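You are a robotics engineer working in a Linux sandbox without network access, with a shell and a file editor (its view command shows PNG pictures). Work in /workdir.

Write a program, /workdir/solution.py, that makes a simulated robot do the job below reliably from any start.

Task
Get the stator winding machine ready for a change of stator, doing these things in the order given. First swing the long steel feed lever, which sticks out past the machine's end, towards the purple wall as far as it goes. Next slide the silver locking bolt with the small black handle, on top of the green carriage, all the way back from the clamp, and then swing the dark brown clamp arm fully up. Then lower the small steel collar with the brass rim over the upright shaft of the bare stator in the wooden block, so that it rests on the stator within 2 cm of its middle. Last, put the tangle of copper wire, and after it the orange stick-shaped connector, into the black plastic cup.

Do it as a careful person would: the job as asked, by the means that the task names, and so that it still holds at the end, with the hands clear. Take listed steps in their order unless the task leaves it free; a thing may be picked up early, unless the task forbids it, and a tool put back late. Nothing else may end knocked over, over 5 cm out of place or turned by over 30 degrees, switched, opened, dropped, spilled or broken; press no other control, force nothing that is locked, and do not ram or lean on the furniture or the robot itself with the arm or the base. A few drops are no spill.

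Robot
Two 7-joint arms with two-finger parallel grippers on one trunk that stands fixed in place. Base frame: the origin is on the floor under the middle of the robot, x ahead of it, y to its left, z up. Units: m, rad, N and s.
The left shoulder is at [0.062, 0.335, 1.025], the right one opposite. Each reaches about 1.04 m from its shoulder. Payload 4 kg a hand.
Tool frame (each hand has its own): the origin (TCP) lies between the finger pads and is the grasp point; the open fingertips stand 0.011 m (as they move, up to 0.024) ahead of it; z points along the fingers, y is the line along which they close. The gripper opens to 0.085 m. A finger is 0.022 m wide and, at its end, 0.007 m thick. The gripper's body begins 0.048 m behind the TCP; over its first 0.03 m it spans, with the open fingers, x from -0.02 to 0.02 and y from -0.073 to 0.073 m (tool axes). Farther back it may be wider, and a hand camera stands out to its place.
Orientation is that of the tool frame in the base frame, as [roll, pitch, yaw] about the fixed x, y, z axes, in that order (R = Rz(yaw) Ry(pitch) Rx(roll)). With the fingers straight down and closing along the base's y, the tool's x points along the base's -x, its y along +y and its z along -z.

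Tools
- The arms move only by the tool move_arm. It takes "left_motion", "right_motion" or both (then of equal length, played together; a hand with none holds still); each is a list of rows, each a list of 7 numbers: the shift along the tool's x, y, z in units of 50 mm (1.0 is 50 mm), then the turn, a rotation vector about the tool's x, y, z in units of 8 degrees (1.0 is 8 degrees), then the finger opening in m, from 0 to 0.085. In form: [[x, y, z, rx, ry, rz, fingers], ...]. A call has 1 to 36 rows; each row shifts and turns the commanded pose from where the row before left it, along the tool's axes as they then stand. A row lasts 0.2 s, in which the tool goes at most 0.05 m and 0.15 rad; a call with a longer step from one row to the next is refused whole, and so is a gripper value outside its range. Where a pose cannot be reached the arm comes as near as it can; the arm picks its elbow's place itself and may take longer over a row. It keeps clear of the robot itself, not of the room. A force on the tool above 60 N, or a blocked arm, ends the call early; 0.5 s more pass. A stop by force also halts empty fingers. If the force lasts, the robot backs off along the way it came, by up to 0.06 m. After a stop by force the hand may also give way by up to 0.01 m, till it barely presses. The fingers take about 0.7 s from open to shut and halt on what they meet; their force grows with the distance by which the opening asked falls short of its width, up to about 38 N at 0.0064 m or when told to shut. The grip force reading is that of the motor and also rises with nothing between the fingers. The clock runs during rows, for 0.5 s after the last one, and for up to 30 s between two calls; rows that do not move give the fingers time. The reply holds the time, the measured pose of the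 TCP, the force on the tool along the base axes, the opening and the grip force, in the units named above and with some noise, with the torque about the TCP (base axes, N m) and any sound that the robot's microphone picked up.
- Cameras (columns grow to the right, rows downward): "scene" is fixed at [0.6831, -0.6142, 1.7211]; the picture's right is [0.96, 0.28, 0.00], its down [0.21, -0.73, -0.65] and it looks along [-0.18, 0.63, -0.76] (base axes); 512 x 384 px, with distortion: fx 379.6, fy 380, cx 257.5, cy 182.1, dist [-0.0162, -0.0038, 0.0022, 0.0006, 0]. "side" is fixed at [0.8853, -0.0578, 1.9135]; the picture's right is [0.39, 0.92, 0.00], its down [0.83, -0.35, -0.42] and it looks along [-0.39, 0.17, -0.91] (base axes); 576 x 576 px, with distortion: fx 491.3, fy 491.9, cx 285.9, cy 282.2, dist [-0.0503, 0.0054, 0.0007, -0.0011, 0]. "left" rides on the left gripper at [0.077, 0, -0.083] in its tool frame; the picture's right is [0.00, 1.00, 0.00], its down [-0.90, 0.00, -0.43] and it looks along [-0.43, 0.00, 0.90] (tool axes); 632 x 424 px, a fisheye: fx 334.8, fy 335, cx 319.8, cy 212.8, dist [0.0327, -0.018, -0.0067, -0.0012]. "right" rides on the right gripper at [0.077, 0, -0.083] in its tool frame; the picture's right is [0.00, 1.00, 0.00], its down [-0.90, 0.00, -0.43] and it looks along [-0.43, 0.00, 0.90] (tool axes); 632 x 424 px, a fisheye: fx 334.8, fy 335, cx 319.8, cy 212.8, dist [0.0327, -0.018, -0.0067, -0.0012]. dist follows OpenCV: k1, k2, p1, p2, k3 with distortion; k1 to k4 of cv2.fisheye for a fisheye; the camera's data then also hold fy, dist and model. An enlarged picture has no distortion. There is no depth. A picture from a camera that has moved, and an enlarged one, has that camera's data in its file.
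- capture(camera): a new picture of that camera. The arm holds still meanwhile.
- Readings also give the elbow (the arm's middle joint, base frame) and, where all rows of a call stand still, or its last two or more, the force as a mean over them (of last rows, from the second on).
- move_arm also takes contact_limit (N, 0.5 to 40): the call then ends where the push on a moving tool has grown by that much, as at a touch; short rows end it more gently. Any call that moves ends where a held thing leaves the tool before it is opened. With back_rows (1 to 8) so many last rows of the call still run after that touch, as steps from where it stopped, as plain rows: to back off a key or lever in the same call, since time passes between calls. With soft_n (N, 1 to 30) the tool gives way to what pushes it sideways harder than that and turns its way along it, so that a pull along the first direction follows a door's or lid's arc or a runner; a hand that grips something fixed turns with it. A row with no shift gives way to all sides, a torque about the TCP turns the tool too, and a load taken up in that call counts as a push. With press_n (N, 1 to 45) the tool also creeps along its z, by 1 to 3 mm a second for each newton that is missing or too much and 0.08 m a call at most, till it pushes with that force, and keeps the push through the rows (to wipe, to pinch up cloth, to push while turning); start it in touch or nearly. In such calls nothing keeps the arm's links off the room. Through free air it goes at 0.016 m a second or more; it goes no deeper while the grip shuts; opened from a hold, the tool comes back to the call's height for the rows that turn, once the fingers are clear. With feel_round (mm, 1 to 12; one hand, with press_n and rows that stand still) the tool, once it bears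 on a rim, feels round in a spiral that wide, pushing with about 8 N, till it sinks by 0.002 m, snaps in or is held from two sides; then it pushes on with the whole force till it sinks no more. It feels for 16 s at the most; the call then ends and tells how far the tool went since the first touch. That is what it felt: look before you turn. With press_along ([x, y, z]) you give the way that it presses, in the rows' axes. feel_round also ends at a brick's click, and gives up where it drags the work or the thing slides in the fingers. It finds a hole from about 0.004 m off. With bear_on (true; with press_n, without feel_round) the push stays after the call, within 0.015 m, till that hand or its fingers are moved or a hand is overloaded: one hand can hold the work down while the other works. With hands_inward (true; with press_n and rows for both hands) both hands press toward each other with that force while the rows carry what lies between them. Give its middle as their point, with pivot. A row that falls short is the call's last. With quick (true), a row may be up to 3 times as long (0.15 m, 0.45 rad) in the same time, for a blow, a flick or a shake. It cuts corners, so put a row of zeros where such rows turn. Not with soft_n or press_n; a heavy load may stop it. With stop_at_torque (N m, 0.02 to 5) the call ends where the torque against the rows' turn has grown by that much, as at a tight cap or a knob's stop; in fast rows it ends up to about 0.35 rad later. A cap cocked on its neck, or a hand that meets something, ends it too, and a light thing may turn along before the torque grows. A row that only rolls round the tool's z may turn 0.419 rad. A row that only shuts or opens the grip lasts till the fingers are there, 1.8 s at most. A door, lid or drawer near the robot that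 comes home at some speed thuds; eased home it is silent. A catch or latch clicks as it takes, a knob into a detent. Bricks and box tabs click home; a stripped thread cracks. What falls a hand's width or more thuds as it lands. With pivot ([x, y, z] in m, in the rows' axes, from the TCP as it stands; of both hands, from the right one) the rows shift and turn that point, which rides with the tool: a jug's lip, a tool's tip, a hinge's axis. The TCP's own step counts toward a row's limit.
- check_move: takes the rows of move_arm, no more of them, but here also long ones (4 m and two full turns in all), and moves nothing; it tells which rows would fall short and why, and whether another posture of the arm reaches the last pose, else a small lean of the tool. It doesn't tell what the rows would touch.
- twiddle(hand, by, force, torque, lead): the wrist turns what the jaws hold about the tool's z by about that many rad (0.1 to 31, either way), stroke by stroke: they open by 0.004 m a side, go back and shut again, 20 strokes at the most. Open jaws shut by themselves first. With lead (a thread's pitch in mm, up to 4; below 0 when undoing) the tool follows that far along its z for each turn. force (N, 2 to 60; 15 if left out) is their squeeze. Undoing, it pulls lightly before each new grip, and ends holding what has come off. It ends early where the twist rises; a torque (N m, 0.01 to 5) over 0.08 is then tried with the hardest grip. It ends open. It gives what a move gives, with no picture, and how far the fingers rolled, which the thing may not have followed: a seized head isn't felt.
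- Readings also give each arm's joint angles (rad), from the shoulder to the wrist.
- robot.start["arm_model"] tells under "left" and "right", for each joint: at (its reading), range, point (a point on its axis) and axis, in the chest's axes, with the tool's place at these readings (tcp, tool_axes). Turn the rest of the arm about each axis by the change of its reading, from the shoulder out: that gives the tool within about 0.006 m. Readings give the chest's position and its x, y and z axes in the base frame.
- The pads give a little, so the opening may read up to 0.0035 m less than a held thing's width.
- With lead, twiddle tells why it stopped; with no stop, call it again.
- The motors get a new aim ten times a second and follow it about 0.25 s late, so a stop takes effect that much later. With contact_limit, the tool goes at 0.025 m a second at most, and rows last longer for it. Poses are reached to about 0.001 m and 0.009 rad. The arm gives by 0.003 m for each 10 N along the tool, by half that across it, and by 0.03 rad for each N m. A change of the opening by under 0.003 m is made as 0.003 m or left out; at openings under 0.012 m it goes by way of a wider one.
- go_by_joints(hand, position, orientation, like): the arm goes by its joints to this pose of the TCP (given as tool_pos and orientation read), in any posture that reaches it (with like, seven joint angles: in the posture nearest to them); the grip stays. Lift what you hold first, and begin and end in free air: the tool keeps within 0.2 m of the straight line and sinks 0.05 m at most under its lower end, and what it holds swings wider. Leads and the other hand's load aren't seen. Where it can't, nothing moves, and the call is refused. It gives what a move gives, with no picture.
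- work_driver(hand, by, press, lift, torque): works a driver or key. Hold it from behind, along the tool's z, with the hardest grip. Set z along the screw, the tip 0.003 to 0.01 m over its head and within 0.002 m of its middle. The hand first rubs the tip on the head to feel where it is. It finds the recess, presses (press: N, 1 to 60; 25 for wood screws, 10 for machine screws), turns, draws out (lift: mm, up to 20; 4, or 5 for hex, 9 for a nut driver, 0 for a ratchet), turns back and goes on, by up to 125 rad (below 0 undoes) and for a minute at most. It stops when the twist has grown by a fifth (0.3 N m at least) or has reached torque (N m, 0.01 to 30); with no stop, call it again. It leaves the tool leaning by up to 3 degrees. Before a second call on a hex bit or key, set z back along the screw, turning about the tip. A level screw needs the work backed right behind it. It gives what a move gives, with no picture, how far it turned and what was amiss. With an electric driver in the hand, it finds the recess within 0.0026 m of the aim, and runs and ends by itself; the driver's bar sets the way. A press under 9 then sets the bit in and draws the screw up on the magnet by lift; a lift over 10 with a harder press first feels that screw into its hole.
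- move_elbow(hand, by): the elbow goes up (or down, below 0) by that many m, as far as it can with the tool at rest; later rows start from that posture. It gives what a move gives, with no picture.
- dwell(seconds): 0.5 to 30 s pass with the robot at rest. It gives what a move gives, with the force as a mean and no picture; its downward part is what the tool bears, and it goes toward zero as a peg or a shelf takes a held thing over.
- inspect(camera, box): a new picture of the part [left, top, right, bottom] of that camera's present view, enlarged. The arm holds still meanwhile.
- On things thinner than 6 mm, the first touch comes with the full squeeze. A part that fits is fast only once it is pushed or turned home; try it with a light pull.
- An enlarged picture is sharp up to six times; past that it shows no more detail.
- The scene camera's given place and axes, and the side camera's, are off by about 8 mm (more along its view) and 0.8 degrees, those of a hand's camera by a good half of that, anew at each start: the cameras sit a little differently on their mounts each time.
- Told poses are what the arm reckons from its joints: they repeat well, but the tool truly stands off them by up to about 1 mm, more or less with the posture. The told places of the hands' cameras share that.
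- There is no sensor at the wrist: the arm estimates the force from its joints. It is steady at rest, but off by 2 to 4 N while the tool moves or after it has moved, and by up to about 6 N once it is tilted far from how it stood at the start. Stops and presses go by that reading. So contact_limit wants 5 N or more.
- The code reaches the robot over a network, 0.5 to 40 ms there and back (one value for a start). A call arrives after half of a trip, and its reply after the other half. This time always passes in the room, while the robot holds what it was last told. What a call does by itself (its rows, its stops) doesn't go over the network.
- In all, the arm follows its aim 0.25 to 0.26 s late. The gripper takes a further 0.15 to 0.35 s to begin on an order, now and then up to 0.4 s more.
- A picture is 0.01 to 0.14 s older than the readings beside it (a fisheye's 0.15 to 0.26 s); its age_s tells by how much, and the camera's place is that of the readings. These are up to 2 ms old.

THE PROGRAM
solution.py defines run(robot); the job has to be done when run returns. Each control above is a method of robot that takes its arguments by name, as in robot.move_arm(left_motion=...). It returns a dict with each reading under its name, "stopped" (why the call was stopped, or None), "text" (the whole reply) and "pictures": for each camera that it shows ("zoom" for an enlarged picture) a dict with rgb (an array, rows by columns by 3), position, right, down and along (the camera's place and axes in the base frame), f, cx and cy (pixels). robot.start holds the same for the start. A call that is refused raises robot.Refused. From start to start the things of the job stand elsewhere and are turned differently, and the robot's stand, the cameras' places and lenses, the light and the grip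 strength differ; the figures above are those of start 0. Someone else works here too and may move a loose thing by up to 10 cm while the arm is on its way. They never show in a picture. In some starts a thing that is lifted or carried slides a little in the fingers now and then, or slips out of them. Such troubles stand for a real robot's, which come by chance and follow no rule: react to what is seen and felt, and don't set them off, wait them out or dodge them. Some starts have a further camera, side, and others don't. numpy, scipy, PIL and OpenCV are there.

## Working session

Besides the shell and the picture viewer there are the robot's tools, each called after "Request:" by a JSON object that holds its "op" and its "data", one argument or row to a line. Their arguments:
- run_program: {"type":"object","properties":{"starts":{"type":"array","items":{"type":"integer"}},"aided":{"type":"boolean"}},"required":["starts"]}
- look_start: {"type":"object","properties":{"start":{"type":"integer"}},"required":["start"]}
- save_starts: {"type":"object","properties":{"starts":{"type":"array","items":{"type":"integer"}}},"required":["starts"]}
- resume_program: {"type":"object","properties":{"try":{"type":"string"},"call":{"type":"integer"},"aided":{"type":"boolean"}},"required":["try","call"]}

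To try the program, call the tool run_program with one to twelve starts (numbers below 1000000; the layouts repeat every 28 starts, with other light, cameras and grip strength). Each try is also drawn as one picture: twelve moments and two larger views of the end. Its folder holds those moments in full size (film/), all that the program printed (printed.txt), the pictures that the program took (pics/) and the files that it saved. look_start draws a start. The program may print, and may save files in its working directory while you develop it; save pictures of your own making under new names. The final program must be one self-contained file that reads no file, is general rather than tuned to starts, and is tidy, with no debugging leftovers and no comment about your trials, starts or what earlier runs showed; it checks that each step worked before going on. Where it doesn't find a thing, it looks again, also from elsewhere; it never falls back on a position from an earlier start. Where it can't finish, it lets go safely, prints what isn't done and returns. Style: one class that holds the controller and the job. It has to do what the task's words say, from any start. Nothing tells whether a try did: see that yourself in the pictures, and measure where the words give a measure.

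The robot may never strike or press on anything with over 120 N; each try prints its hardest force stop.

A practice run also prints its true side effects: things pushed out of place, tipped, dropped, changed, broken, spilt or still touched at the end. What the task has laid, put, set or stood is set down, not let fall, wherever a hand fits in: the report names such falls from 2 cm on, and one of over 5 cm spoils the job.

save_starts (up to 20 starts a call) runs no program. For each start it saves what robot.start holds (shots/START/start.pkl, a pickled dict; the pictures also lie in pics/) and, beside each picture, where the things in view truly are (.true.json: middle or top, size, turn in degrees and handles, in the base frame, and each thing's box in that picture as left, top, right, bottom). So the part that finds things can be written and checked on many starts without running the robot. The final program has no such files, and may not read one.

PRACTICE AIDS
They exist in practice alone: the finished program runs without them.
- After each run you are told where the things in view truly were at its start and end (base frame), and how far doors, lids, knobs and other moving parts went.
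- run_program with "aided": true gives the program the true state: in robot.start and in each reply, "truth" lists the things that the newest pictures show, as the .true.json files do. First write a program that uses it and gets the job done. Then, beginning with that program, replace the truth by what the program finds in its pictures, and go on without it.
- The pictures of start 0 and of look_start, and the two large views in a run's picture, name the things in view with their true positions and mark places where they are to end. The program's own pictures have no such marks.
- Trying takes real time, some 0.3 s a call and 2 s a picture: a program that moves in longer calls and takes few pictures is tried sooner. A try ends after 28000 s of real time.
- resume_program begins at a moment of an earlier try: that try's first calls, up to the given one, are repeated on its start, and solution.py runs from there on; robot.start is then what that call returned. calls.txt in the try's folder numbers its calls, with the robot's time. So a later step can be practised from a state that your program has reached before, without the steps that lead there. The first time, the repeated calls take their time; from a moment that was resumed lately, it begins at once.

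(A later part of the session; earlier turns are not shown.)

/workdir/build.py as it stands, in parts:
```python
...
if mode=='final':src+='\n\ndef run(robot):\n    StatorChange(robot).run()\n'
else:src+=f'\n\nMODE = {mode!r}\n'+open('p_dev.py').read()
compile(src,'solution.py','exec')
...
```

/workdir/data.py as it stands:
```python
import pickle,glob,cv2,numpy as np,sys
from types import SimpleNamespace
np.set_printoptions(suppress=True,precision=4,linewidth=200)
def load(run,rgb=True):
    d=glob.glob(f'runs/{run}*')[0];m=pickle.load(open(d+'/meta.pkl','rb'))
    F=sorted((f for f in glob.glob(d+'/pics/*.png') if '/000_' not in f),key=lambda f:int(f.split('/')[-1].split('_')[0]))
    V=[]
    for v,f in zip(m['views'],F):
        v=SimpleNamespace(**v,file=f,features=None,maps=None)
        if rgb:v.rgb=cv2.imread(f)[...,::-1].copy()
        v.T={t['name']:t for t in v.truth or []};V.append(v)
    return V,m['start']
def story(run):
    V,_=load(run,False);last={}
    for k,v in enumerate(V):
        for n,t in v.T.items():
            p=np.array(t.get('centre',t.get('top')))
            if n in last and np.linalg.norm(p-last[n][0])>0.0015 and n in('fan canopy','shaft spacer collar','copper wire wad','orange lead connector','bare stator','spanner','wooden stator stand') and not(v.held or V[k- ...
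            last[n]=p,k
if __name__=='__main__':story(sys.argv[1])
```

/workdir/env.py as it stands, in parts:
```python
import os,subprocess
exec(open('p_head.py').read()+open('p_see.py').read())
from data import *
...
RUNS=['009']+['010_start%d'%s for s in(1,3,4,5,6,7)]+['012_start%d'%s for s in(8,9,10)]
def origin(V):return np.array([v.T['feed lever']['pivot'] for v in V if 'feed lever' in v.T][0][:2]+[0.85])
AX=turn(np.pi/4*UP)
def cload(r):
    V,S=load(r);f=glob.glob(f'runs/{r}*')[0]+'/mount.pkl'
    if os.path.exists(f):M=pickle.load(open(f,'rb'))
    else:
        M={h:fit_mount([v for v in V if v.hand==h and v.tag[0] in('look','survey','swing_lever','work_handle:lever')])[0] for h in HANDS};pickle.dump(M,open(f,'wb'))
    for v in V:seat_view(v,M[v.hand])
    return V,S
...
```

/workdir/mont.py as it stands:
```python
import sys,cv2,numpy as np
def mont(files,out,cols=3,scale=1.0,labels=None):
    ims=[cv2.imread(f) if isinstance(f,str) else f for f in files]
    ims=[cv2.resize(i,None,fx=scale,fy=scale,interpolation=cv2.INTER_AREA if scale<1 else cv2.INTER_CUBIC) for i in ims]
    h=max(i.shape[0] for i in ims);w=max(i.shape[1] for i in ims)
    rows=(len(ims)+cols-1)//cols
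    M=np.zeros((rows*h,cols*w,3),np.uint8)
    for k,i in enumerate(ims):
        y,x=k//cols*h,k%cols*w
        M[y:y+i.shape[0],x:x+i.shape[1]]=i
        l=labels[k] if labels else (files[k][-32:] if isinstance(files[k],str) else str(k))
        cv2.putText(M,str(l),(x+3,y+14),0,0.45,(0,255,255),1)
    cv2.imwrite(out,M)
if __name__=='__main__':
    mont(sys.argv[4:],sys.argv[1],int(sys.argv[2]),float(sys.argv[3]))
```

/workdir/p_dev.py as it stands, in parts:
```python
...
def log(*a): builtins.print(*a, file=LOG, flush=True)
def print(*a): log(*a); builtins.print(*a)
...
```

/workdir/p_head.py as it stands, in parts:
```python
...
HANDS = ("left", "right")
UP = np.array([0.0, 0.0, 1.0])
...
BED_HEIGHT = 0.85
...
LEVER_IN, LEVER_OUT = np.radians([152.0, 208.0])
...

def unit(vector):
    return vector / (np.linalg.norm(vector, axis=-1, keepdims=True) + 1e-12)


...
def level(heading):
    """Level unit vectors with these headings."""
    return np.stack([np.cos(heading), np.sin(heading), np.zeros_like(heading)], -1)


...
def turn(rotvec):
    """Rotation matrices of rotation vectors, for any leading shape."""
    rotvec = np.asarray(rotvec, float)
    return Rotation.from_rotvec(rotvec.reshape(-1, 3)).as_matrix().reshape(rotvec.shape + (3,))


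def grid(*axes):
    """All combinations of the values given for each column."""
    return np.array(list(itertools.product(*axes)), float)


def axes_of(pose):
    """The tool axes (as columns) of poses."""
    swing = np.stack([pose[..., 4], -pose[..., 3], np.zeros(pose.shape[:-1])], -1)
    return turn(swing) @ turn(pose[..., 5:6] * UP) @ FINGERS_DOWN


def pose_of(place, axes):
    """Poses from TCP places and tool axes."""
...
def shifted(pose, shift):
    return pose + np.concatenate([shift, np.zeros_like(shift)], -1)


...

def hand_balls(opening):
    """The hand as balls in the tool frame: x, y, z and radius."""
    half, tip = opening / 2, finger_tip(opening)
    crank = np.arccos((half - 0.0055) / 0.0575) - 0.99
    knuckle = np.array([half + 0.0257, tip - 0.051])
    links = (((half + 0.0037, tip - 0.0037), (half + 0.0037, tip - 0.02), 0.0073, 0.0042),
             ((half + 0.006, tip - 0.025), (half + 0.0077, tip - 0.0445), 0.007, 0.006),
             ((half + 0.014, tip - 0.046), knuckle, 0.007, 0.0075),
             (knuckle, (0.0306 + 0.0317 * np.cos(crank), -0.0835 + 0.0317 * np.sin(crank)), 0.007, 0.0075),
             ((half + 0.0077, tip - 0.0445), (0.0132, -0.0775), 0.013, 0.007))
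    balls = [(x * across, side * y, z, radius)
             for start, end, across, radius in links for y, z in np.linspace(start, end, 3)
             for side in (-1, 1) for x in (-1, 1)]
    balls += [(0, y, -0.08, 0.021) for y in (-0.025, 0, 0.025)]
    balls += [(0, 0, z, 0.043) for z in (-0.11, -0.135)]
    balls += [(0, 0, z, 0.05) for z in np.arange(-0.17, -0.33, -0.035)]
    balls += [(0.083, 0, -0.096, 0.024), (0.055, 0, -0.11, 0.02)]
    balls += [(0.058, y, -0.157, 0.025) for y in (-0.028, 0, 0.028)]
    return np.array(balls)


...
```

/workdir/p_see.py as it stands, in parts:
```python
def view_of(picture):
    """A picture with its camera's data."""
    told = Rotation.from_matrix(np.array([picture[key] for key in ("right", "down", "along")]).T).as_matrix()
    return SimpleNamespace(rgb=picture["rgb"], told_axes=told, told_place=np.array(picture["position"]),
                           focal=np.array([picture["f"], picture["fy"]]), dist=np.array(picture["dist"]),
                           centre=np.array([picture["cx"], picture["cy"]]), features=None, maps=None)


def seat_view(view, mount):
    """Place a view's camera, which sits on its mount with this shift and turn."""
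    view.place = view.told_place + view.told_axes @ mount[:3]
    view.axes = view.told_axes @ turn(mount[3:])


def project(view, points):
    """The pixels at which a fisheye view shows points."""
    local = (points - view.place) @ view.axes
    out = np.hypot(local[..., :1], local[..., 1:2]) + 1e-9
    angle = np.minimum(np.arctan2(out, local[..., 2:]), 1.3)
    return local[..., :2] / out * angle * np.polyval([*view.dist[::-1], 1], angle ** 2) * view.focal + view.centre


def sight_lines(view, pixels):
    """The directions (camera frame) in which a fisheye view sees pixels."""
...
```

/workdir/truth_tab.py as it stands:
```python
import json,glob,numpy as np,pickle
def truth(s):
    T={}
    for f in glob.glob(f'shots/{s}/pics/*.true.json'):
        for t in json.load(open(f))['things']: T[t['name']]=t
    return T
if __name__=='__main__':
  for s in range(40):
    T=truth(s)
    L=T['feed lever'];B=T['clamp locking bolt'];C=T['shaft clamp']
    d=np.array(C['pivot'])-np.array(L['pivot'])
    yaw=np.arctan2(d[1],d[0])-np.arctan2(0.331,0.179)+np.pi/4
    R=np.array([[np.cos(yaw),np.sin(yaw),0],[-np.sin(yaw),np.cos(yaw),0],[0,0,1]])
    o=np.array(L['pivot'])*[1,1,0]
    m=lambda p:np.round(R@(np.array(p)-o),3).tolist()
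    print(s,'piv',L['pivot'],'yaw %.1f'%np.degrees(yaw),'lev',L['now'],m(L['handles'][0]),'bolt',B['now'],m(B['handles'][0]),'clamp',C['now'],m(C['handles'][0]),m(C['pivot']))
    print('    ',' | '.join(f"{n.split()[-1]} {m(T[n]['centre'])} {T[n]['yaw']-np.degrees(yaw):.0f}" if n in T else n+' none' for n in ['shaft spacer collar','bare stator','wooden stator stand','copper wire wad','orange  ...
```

View /workdir/v/a.png

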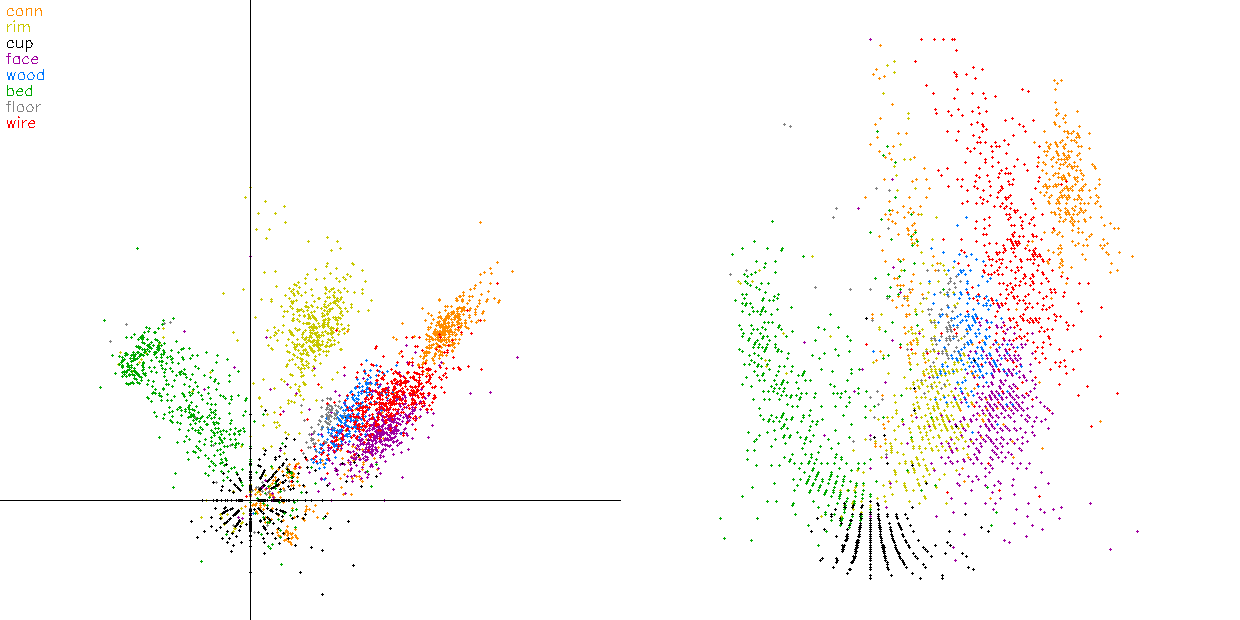

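```bash
cd /workdir && cp p_see.py p_see0.py && python3 - <<'E'
def sub(f,a,b):
    s=open(f).read();assert s.count(a)==1,(f,a,s.count(a));open(f,'w').write(s.replace(a,b))
sub('p_see.py','features=None, maps=None)','features=None, tints=None)')
open('p_see.py','a').write('''

def tints_at(view, pixels):
    """Two hues and the brightness (all logarithmic) at pixels; NaN where the hand is in the way."""
    if view.tints is None:
        shades = np.log(cv2.GaussianBlur(view.rgb.astype(np.float32), (0, 0), 0.6) + 8)
        view.tints = np.dstack([shades[..., :2] - shades[..., 1:], shades.max(2)])
        balls = hand_balls(view.opening, 9)
        balls = balls[(balls[:, 2] > -0.085) & (balls[:, 3] < 0.022)]
        middles = view.tool[:3] + balls[:, :3] @ axes_of(view.tool).T
        sizes = view.focal[0] * (balls[:, 3] + 0.001) / np.linalg.norm(middles - view.place, axis=1)
        for pixel, size in zip(project(view, middles), sizes):
            cv2.circle(view.tints, np.round(pixel).astype(int).tolist(), int(size) + 1, (np.nan,) * 3, -1)
    return cv2.remap(view.tints, pixels.astype(np.float32), None, cv2.INTER_LINEAR, borderValue=(np.nan,) * 3)


def likeness(tints, paint):
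    """How much tints look like a paint, from 0 to 1."""
    middle, spread = np.array(PAINTS[paint], np.float32)
    return 1 / (1 + (((tints - middle) / spread) ** 2).sum(-1) ** 2)


def stroke(corners, count, tube=0.0):
    """Samples of an outline through corners: place, direction and the radius of a tube round it.
    Seen from the camera, the inside lies to the left."""
    corners = np.asarray(corners, float)
    spans = np.diff(corners, axis=0)
    places = corners[:-1, None] + ((np.arange(count) + 0.5) / count)[:, None] * spans[:, None]
    return np.column_stack([places.reshape(-1, 3), np.repeat(unit(spans), count, 0), np.full(len(spans) * count, tube)])


def rod(start, end, radius, count=8):
    return stroke([start, end, start], count, radius)


def ring(middle, radius, count=24, tube=0.0):
    """Samples of a level circle; with a radius below zero its inside and outside change places."""
    angles = np.arange(count) * 2 * np.pi / count
    return np.column_stack([middle + radius * level(angles), level(angles + np.pi / 2), np.full(count, tube)])


def slab(length, width, height, count, tube=0.0):
    """Samples of a level rectangle about the origin."""
    return stroke(np.array([[1, 1, 1], [-1, 1, 1], [-1, -1, 1], [1, -1, 1], [1, 1, 1]]) * [length / 2, width / 2, height],
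                  count, tube)


def placed(shape, place, axes=np.eye(3)):
    """A shape, which is a list of strokes with their paints, turned and then shifted."""
    return [(inside, outside, np.column_stack([samples[:, :3] @ axes.T + place, samples[:, 3:6] @ axes.T, samples[:, 6]]))
            for inside, outside, samples in shape]


def contrasts(view, shape, places, axes, reach):
    """How well each sample of a shape stands out in a view, for several places and turns of it.
    The picture is probed up to reach pixels to both sides of the outline."""
    samples = np.vstack([part[2] for part in shape])
    turned = np.swapaxes(axes, 1, 2)
    middles = places[:, None] + samples[:, :3] @ turned
    sights = middles - view.place
    outward = unit(np.cross(sights, samples[:, 3:6] @ turned))
    pixels = 1.2 + (reach - 1.2) * (np.arange(len(samples)) * 0.618 % 1)
    aside = np.linalg.norm(sights, axis=-1) / view.focal[0] * pixels
    tube = samples[:, 6]
    inner, outer = (tints_at(view, project(view, middles + offset[..., None] * outward))
                    for offset in (np.where(tube > 0, np.maximum(tube - aside, 0), -aside), tube + aside))
    ends = np.cumsum([len(part[2]) for part in shape])[:-1]
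    values = []
    for (inside, outside, _), within, without in zip(shape, np.split(inner, ends, 1), np.split(outer, ends, 1)):
        if inside:
            values.append(likeness(within, inside) - likeness(without, inside))
        elif outside:
            values.append(likeness(without, outside) - likeness(within, outside))
        else:
            step = np.linalg.norm((within - without) * [2, 2, 1], axis=-1)
            values.append(step / (step + 0.35))
    return np.hstack(values)


def showing(views, shape, places, axes, reach):
    """How well each view shows a shape, for several places and turns of it."""
    values = np.array([contrasts(view, shape, places, axes, reach) for view in views])
    return np.nansum(values, -1) / np.maximum(np.isfinite(values).sum(-1), 0.7 * values.shape[-1])


def climb(score, start, steps, reaches):
    """Better a few numbers by a pattern search, with shorter steps as the probes' reach shrinks."""
    moves = grid(*[(0, -1, 1) if step else (0,) for step in steps]) * steps
    moves = moves[np.count_nonzero(moves, 1) <= 2]
    best = np.array(start, float)
    for stage, reach in enumerate(reaches):
        for _ in range(6):
            options = best + moves / 2 ** stage
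            choice = np.argmax(score(options, reach))
            best = options[choice]
            if choice == 0:
                break
    return best
''')
sub('p_head.py','def hand_balls(opening):','def hand_balls(opening, per_link=3):')
sub('p_head.py','np.linspace(start, end, 3)\n','np.linspace(start, end, per_link)\n')
sub('p_head.py','''

def unit(vector):''','''
# Colours as log(red / green), log(green / blue) and log brightness: the middle and the spread.
PAINTS = {
    "green": ((-0.3, 0.32, 4.8), (0.24, 0.35, 3.0)),
    "brass": ((0.15, 0.45, 4.7), (0.13, 0.17, 1.3)),
    "orange": ((0.53, 0.46, 5.2), (0.16, 0.2, 1.2)),
    "copper": ((0.35, 0.26, 5.1), (0.18, 0.18, 0.8)),
    "brown": ((0.32, 0.19, 4.4), (0.16, 0.16, 1.1)),
    "black": ((0.02, 0.0, 3.4), (0.13, 0.14, 0.85)),
    "white": ((0.03, 0.0, 5.3), (0.13, 0.14, 0.7)),
}


def unit(vector):''')
sub('data.py','maps=None)','tints=None)')
sub('p_dev.py',"'maps')","'tints')")
E
cat > t17.py <<'E'
from env import *
import json
def start_views(s):
    S=pickle.load(open(f'shots/{s}/start.pkl','rb'));V=[]
    for h in HANDS:
        v=view_of(S['pictures'][h]);v.opening=0.085;v.tool=pose_of(np.array(S[h+'_tool_pos']),Rotation.from_euler('xyz',S[h+'_orientation']).as_matrix());seat_view(v,np.zeros(6));V.append(v)
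    return V
def show(v):
    g=np.stack(np.meshgrid(np.arange(632),np.arange(424)),-1);t=tints_at(v,g)
    a=np.dstack([likeness(t,p) for p in('black','green','copper')]);b=np.dstack([likeness(t,p) for p in('white','brass','orange')])
    return [v.rgb[...,::-1]]+[(np.nan_to_num(x,nan=0.3)*255).astype(np.uint8) for x in(a,b)]
if __name__=='__main__':
    V,S=cload('012_start9')
    mont(show(start_views(1)[0])+show(V[2])+show([v for v in V if v.tag[0]=='take:collar'][1]),'v/a.png',3,0.8)
E
python3 t17.py
```

```text
(no output)
```

View /workdir/v/a.png

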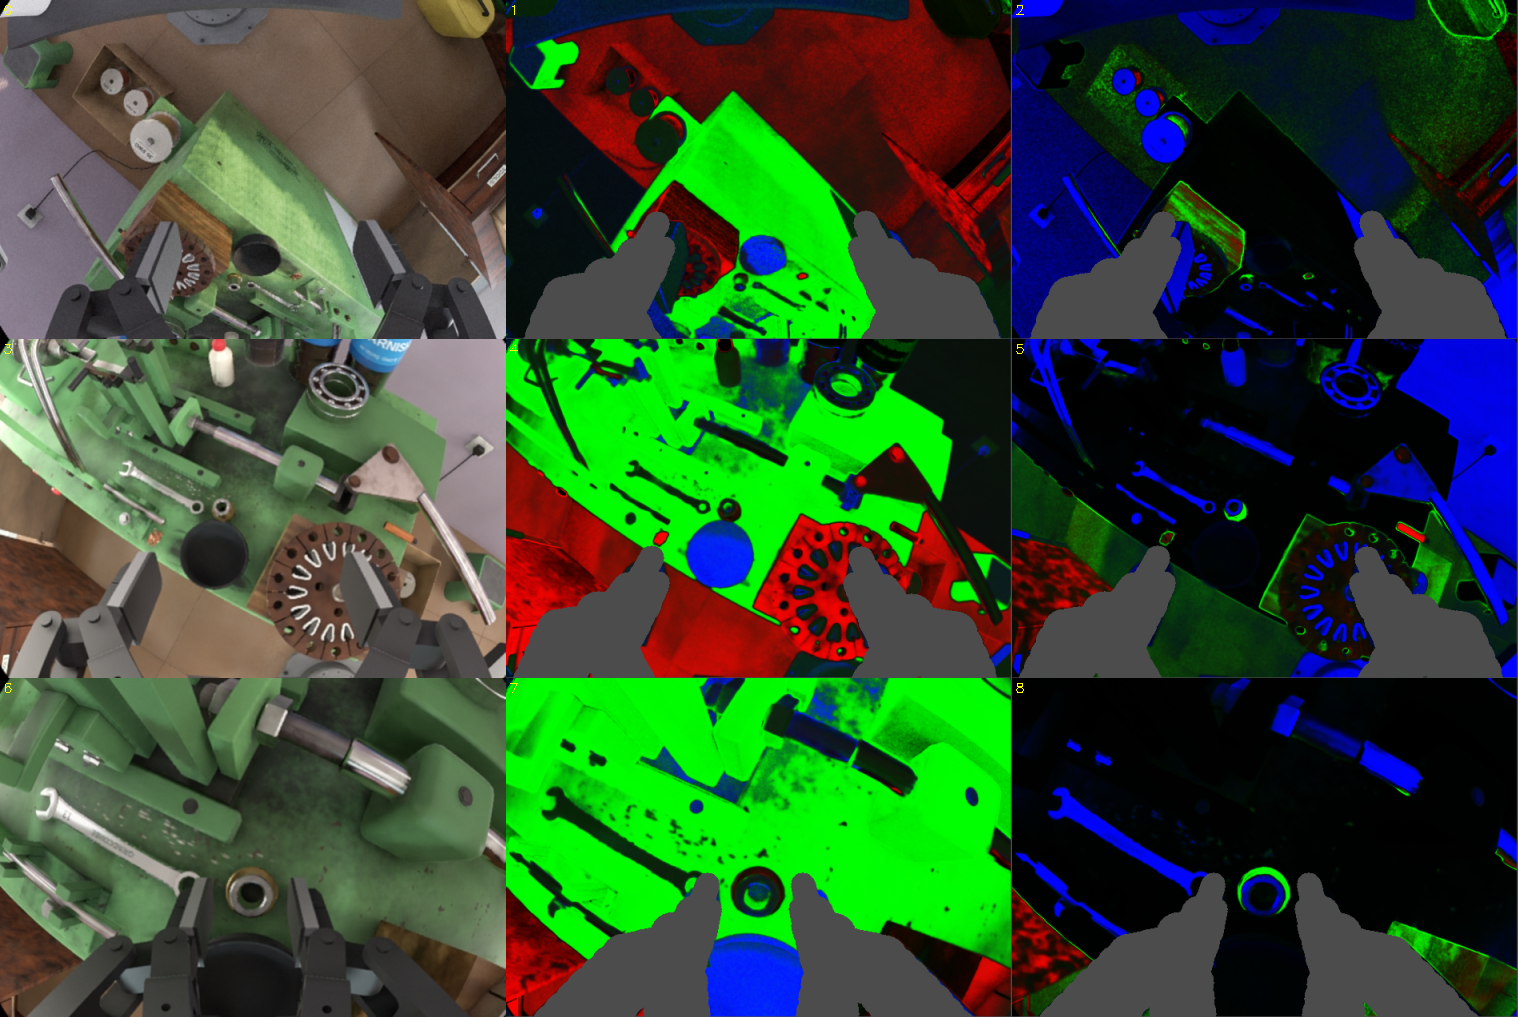

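```bash
cd /workdir && cat > t18.py <<'E'
from t17 import *
from truth_tab import truth
import time
BODY=np.array([(-0.109,1.2),(-0.213,0.28),(-0.85,0.0)])
def fit(views,BODY=BODY):
    pixels=grid(np.arange(10,630,14),np.arange(10,420,14))
    eyes,rays,votes=[],[],[]
    for v in views:
        vote=likeness(tints_at(v,pixels[None])[0],'green')-0.4;ok=np.isfinite(vote)
        votes.append(vote[ok]);rays.append(sight_lines(v,pixels[ok])@v.axes.T);eyes.append(np.tile(v.place,(ok.sum(),1)))
    eyes,rays,votes=map(np.concatenate,(eyes,rays,votes))
    def score(o,_):
        axes=turn(o[:,2:]*UP);starts=(eyes-np.column_stack([o[:,:2],np.full(len(o),BED_HEIGHT)])[:,None])@axes
        cuts=(BODY.T[:,None,None]-starts)/(rays@axes)
        return (np.maximum(cuts.min(0).max(-1),0)<cuts.max(0).min(-1))@votes
    G=grid(np.arange(0.3,1.1,0.15),np.arange(-0.6,0.7,0.15),np.radians(np.arange(-90,91,15)))
    sc=score(G,0)
    R=np.array([climb(score,g,(0.08,0.08,0.15),range(5)) for g in G[np.argsort(-sc)[:4]]]);s=score(R,0)
    return R[s.argmax()],s.max()/np.maximum(votes,0).sum()
E=[]
for s in range(40):
    t=time.time();r,q=fit(start_views(s));p=truth(s)['feed lever']['pivot']
    e=np.r_[(r[:2]-p[:2])@AX[:2,:2]*1000,np.degrees(r[2])-45];E.append(e);print(s,e.round(0).astype(int).tolist(),round(q,2),end=' | ')
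print(np.median(E,0),np.std(E,0),time.time()-t)
E
python3 t18.py
```

```text
0 [6, 2, 0] 0.61 | 1 [-8, 3, 0] 0.64 | 2 [-1, -4, -1] 0.63 | 3 [0, 3, 0] 0.56 | 4 [-4, 7, 1] 0.66 | 5 [-8, 4, -1] 0.63 | 6 [-4, 6, -1] 0.64 | 7 [-7, 3, 0] 0.67 | 8 [-4, 6, -1] 0.67 | 9 [-5, -1, 0] 0.71 | 10 [-5, -1, -1] 0.68 | 11 [0, -4, 0] 0.62 | 12 [-11, -1, -1] 0.6 | 13 [-4, -1, 0] 0.65 | 14 [-8, -5, 1] 0.63 | 15 [-8, 2, 1] 0.59 | 16 [-5, -1, 0] 0.62 | 17 [0, 3, -1] 0.61 | 18 [-4, -1, 1] 0.56 | 19 [-1, 2, -2] 0.57 | 20 [-1, 10, -1] 0.67 | 21 [-7, 3, 0] 0.62 | 22 [-4, -1, 0] 0.69 | 23 [6, -11, 0] 0.68 | 24 [-1, 3, 1] 0.65 | 25 [-4, -15, 1] 0.5 | 26 [-1, -12, 0] 0.57 | 27 [6, 3, -1] 0.66 | 28 [3, 6, 0] 0.63 | 29 [-5, 6, 0] 0.66 | 30 [-1, -11, 0] 0.67 | 31 [-4, -8, 0] 0.59 | 32 [-8, 4, -1] 0.69 | 33 [-18, 0, 1] 0.63 | 34 [0, 17, 1] 0.59 | 35 [-4, -1, 0] 0.63 | 36 [-4, 6, 0] 0.56 | 37 [-1, 10, 0] 0.7 | 38 [-1, -4, 1] 0.7 | 39 [-7, 3, 0] 0.64 | [-3.5355  2.1213  0.    ] [4.6016 6.185  0.5709] 3.103020429611206
```

```bash
cd /workdir && cat > tune.py <<'E'
from env import *
import functools
@functools.cache
def run(r):
    V,S=cload(r);return V,origin(V)
def stage(V,k):
    tags=[v.tag[0] for v in V[:k+1]]
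    return tags.count('work_handle:lever')>=2,tags.count('work_handle:bolt')>=2,tags.count('work_handle:clamp')>=2
def pool(pick,runs=None):
    out=[]
    for r in runs or RUNS:
        V,o=run(r)
        for k,v in enumerate(V):
            f=pick(v,stage(V,k),o)
            if f is not None and f is not False:out.append((v,*( (o,AX) if f is True else f)))
    return out
def tune(name,P,fn,p0,step=0.001,reaches=(3,2,1.2)):
    def sc(p,reach):
        sh=fn(*p);return np.mean([showing([v],sh,o[None],ax[None],reach)[0,0] for v,o,ax in P])
    p=np.array(p0,float);step=np.broadcast_to(step,p.shape)
    for st,reach in enumerate(reaches):
        best=sc(p,reach)
        for _ in range(6):
            ch=False
            for i in range(len(p)):
                for d in(1,-1):
                    q=p.copy();q[i]+=d*step[i]/2**st;s=sc(q,reach)
                    if s>best:best,p,ch=s,q,True;break
            if not ch:break
    print(name,len(P),np.round(p,4).tolist(),'%.2f -> %.2f'%(sc(np.array(p0),1.2),best),flush=True);return p
E
cat > t19.py <<'E'
from tune import *
P=pool(lambda v,s,o:v.tag[0]=='look' and not s[0])[::2]
G=lambda s:[(None,'green',s)]
tune('edge v',P,lambda v:[('green',None,stroke([(0.42,v,0),(0.05,v,0)],16))],[0.28])
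tune('edge u',P,lambda u:[('green',None,stroke([(u,0.15,0),(u,-0.2,0)],16))],[-0.109])
tune('push',P,lambda v,w,r:G(rod((0.14,v,w),(0.23,v,w),r)),[0.075,0.055,0.01])
tune('rest',P,lambda v,w,r:G(rod((0.25,v,w),(0.37,v,w),r)),[0.226,0.033,0.0045])
for n,p in(('nut',(0.322,0.254,0.009,0.01)),('s1',(0.241,0.133,0.023,0.004)),('s2',(0.331,0.133,0.023,0.004)),('s3',(0.421,0.133,0.023,0.004)),('s4',(0.241,0.017,0.023,0.004)),('gs',(0.109,0.075,0.081,0.004))):
    tune(n,P,lambda u,v,w,r:G(ring((u,v,w),r,10)),p)
tune('plate',P,lambda a,b,c,d,e,f,g,h,i,j,w:G(np.vstack([stroke([(e,f,w),(a,b,w),(c,d,w)],8),stroke([(g,h,w),(i,j,w)],8)])),[0.004,-0.021,0.048,0.07,-0.07,0.022,0.038,0.081,-0.06,0.046,0.085])
tune('pivot',P,lambda u,v,w,r:[('brown',None,ring((u,v,w),r,12))],[0,0,0.09,0.012])
tune('pin',P,lambda u,v,w,r:[('brown',None,ring((u,v,w),r,12))],[0.035,0.066,0.088,0.008])
tune('lever',P,lambda a,w,r:[(None,None,rod(0.09*level(a)+w*UP,0.26*level(a)+w*UP,r))],[LEVER_IN,0.082,0.011],(0.01,0.001,0.001))
Q=pool(lambda v,s,o:v.tag[0] in('look','work_handle:lever') and s[0] and v.hand=='right')
tune('lever out',Q,lambda a,w,r:[(None,None,rod(0.09*level(a)+w*UP,0.26*level(a)+w*UP,r))],[LEVER_OUT,0.082,0.011],(0.01,0.001,0.001))
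E
time python3 t19.py
```

```text
edge v 52 [0.2815] 0.22 -> 0.27
edge u 52 [-0.1108] 0.13 -> 0.17
push 52 [0.075, 0.0572, 0.0098] 0.35 -> 0.39
rest 52 [0.2265, 0.0332, 0.0042] 0.48 -> 0.49
nut 52 [0.3198, 0.2543, 0.0107, 0.0093] 0.24 -> 0.27
s1 52 [0.2408, 0.1332, 0.0235, 0.003] 0.40 -> 0.46
s2 52 [0.3305, 0.1332, 0.024, 0.003] 0.27 -> 0.31
s3 52 [0.4195, 0.134, 0.0242, 0.003] 0.08 -> 0.11
s4 52 [0.2405, 0.017, 0.024, 0.003] 0.42 -> 0.48
gs 52 [0.1085, 0.0752, 0.0798, 0.0038] 0.49 -> 0.59
plate 52 [0.0058, -0.0243, 0.0485, 0.0662, -0.0723, 0.021, 0.0312, 0.0792, -0.0615, 0.047, 0.0835] 0.30 -> 0.55
pivot 52 [0.0, 0.0, 0.086, 0.0135] 0.30 -> 0.58
pin 52 [0.0355, 0.0662, 0.0857, 0.0085] 0.45 -> 0.54
lever 52 [2.6604, 0.0838, 0.01] 0.40 -> 0.43
lever out 18 [3.6328, 0.0812, 0.011] 0.43 -> 0.44
real	0m25.219s
user	0m21.009s
sys	0m4.273s
```

```bash
cd /workdir && cat > t20.py <<'E'
from tune import *
NEW=RUNS[-3:]
near=lambda v:v.hand=='left' and (v.tag[0].startswith('work') or v.tag[:2]==['look','run'])
P0=pool(lambda v,s,o:near(v) and s[0] and not s[1])
P1=pool(lambda v,s,o:near(v) and s[1])
PD=pool(lambda v,s,o:near(v) and s[0] and not s[2])
PU=pool(lambda v,s,o:near(v) and s[2] and v.T.get('shaft clamp',{}).get('now',0)>100)
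G=lambda s:[(None,'green',s)];A=lambda s:[(None,None,s)];K=lambda s:[('black',None,s)]
for nm,f in(('any',A),('green',G)):
    tune('bolt bar in '+nm,P0,lambda v,w,r:f(rod((0.265,v,w),(0.31,v,w),r)),[0.1075,0.186,0.006])
    tune('bolt bar out '+nm,P1,lambda v,w,r:f(rod((0.18,v,w),(0.235,v,w),r)),[0.1075,0.186,0.006])
for nm,f in(('any',A),('black',K)):
    tune('handle in '+nm,P0,lambda u,v,r:f(rod((u,v,0.193),(u,v,0.213),r)),[0.2335,0.1075,0.005])
    tune('handle top in '+nm,P0,lambda u,v,w,r:f(ring((u,v,w),r,12)),[0.2335,0.1075,0.215,0.005])
    tune('handle out '+nm,P1,lambda u,v,r:f(rod((u,v,0.193),(u,v,0.213),r)),[0.1785,0.1075,0.005])
    tune('peg down '+nm,PD,lambda u,w,r:f(rod((u,0.118,w),(u,0.158,w),r)),[0.339,0.175,0.006])
    tune('peg up '+nm,PU,lambda u,w,r:f(rod((u,0.118,w),(u,0.158,w),r)),[0.2644,0.2085,0.006])
tune('peg end',PD,lambda v:K(stroke([(0.334,v,0.175),(0.344,v,0.175)],6,0.003)[:, :]*[1,1,1,-1,-1,-1,1]),[0.158],0.002)
tune('arm down',PD,lambda v,w,r:[('brown',None,rod((0.315,v,w),(0.343,v,w),r))],[0.1075,0.177,0.005])
tune('guide',P0+P1,lambda u,v,w,a,b:A(placed(A(slab(a,b,0,4)),(u,v,w))[0][2]),[0.25,0.1075,0.196,0.018,0.018])
E
time python3 t20.py
```

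```text
bolt bar in any 15 [0.1075, 0.1852, 0.0065] 0.59 -> 0.63
bolt bar out any 60 [0.1082, 0.186, 0.006] 0.37 -> 0.39
bolt bar in green 15 [0.1068, 0.1865, 0.005] 0.25 -> 0.51
bolt bar out green 60 [0.1068, 0.1868, 0.005] 0.10 -> 0.15
handle in any 15 [0.233, 0.108, 0.005] 0.41 -> 0.43
handle top in any 15 [0.233, 0.1072, 0.2158, 0.005] 0.38 -> 0.41
handle out any 60 [0.178, 0.1082, 0.005] 0.39 -> 0.41
peg down any 33 [0.3383, 0.1762, 0.0052] 0.47 -> 0.51
peg up any 30 [0.2654, 0.2088, 0.006] 0.33 -> 0.35
handle in black 15 [0.2325, 0.109, 0.0035] 0.13 -> 0.23
handle top in black 15 [0.233, 0.1068, 0.2172, 0.0042] 0.07 -> 0.18
handle out black 60 [0.178, 0.1082, 0.004] 0.15 -> 0.22
peg down black 33 [0.3382, 0.176, 0.0045] 0.14 -> 0.28
peg up black 30 [0.2644, 0.2085, 0.0045] 0.08 -> 0.20
peg end 33 [0.155] 0.03 -> 0.05
arm down 33 [0.1085, 0.178, 0.005] 0.23 -> 0.29
guide 75 [0.2468, 0.1105, 0.1938, 0.0195, 0.02] 0.20 -> 0.37
real	0m15.460s
user	0m13.934s
sys	0m1.719s
```

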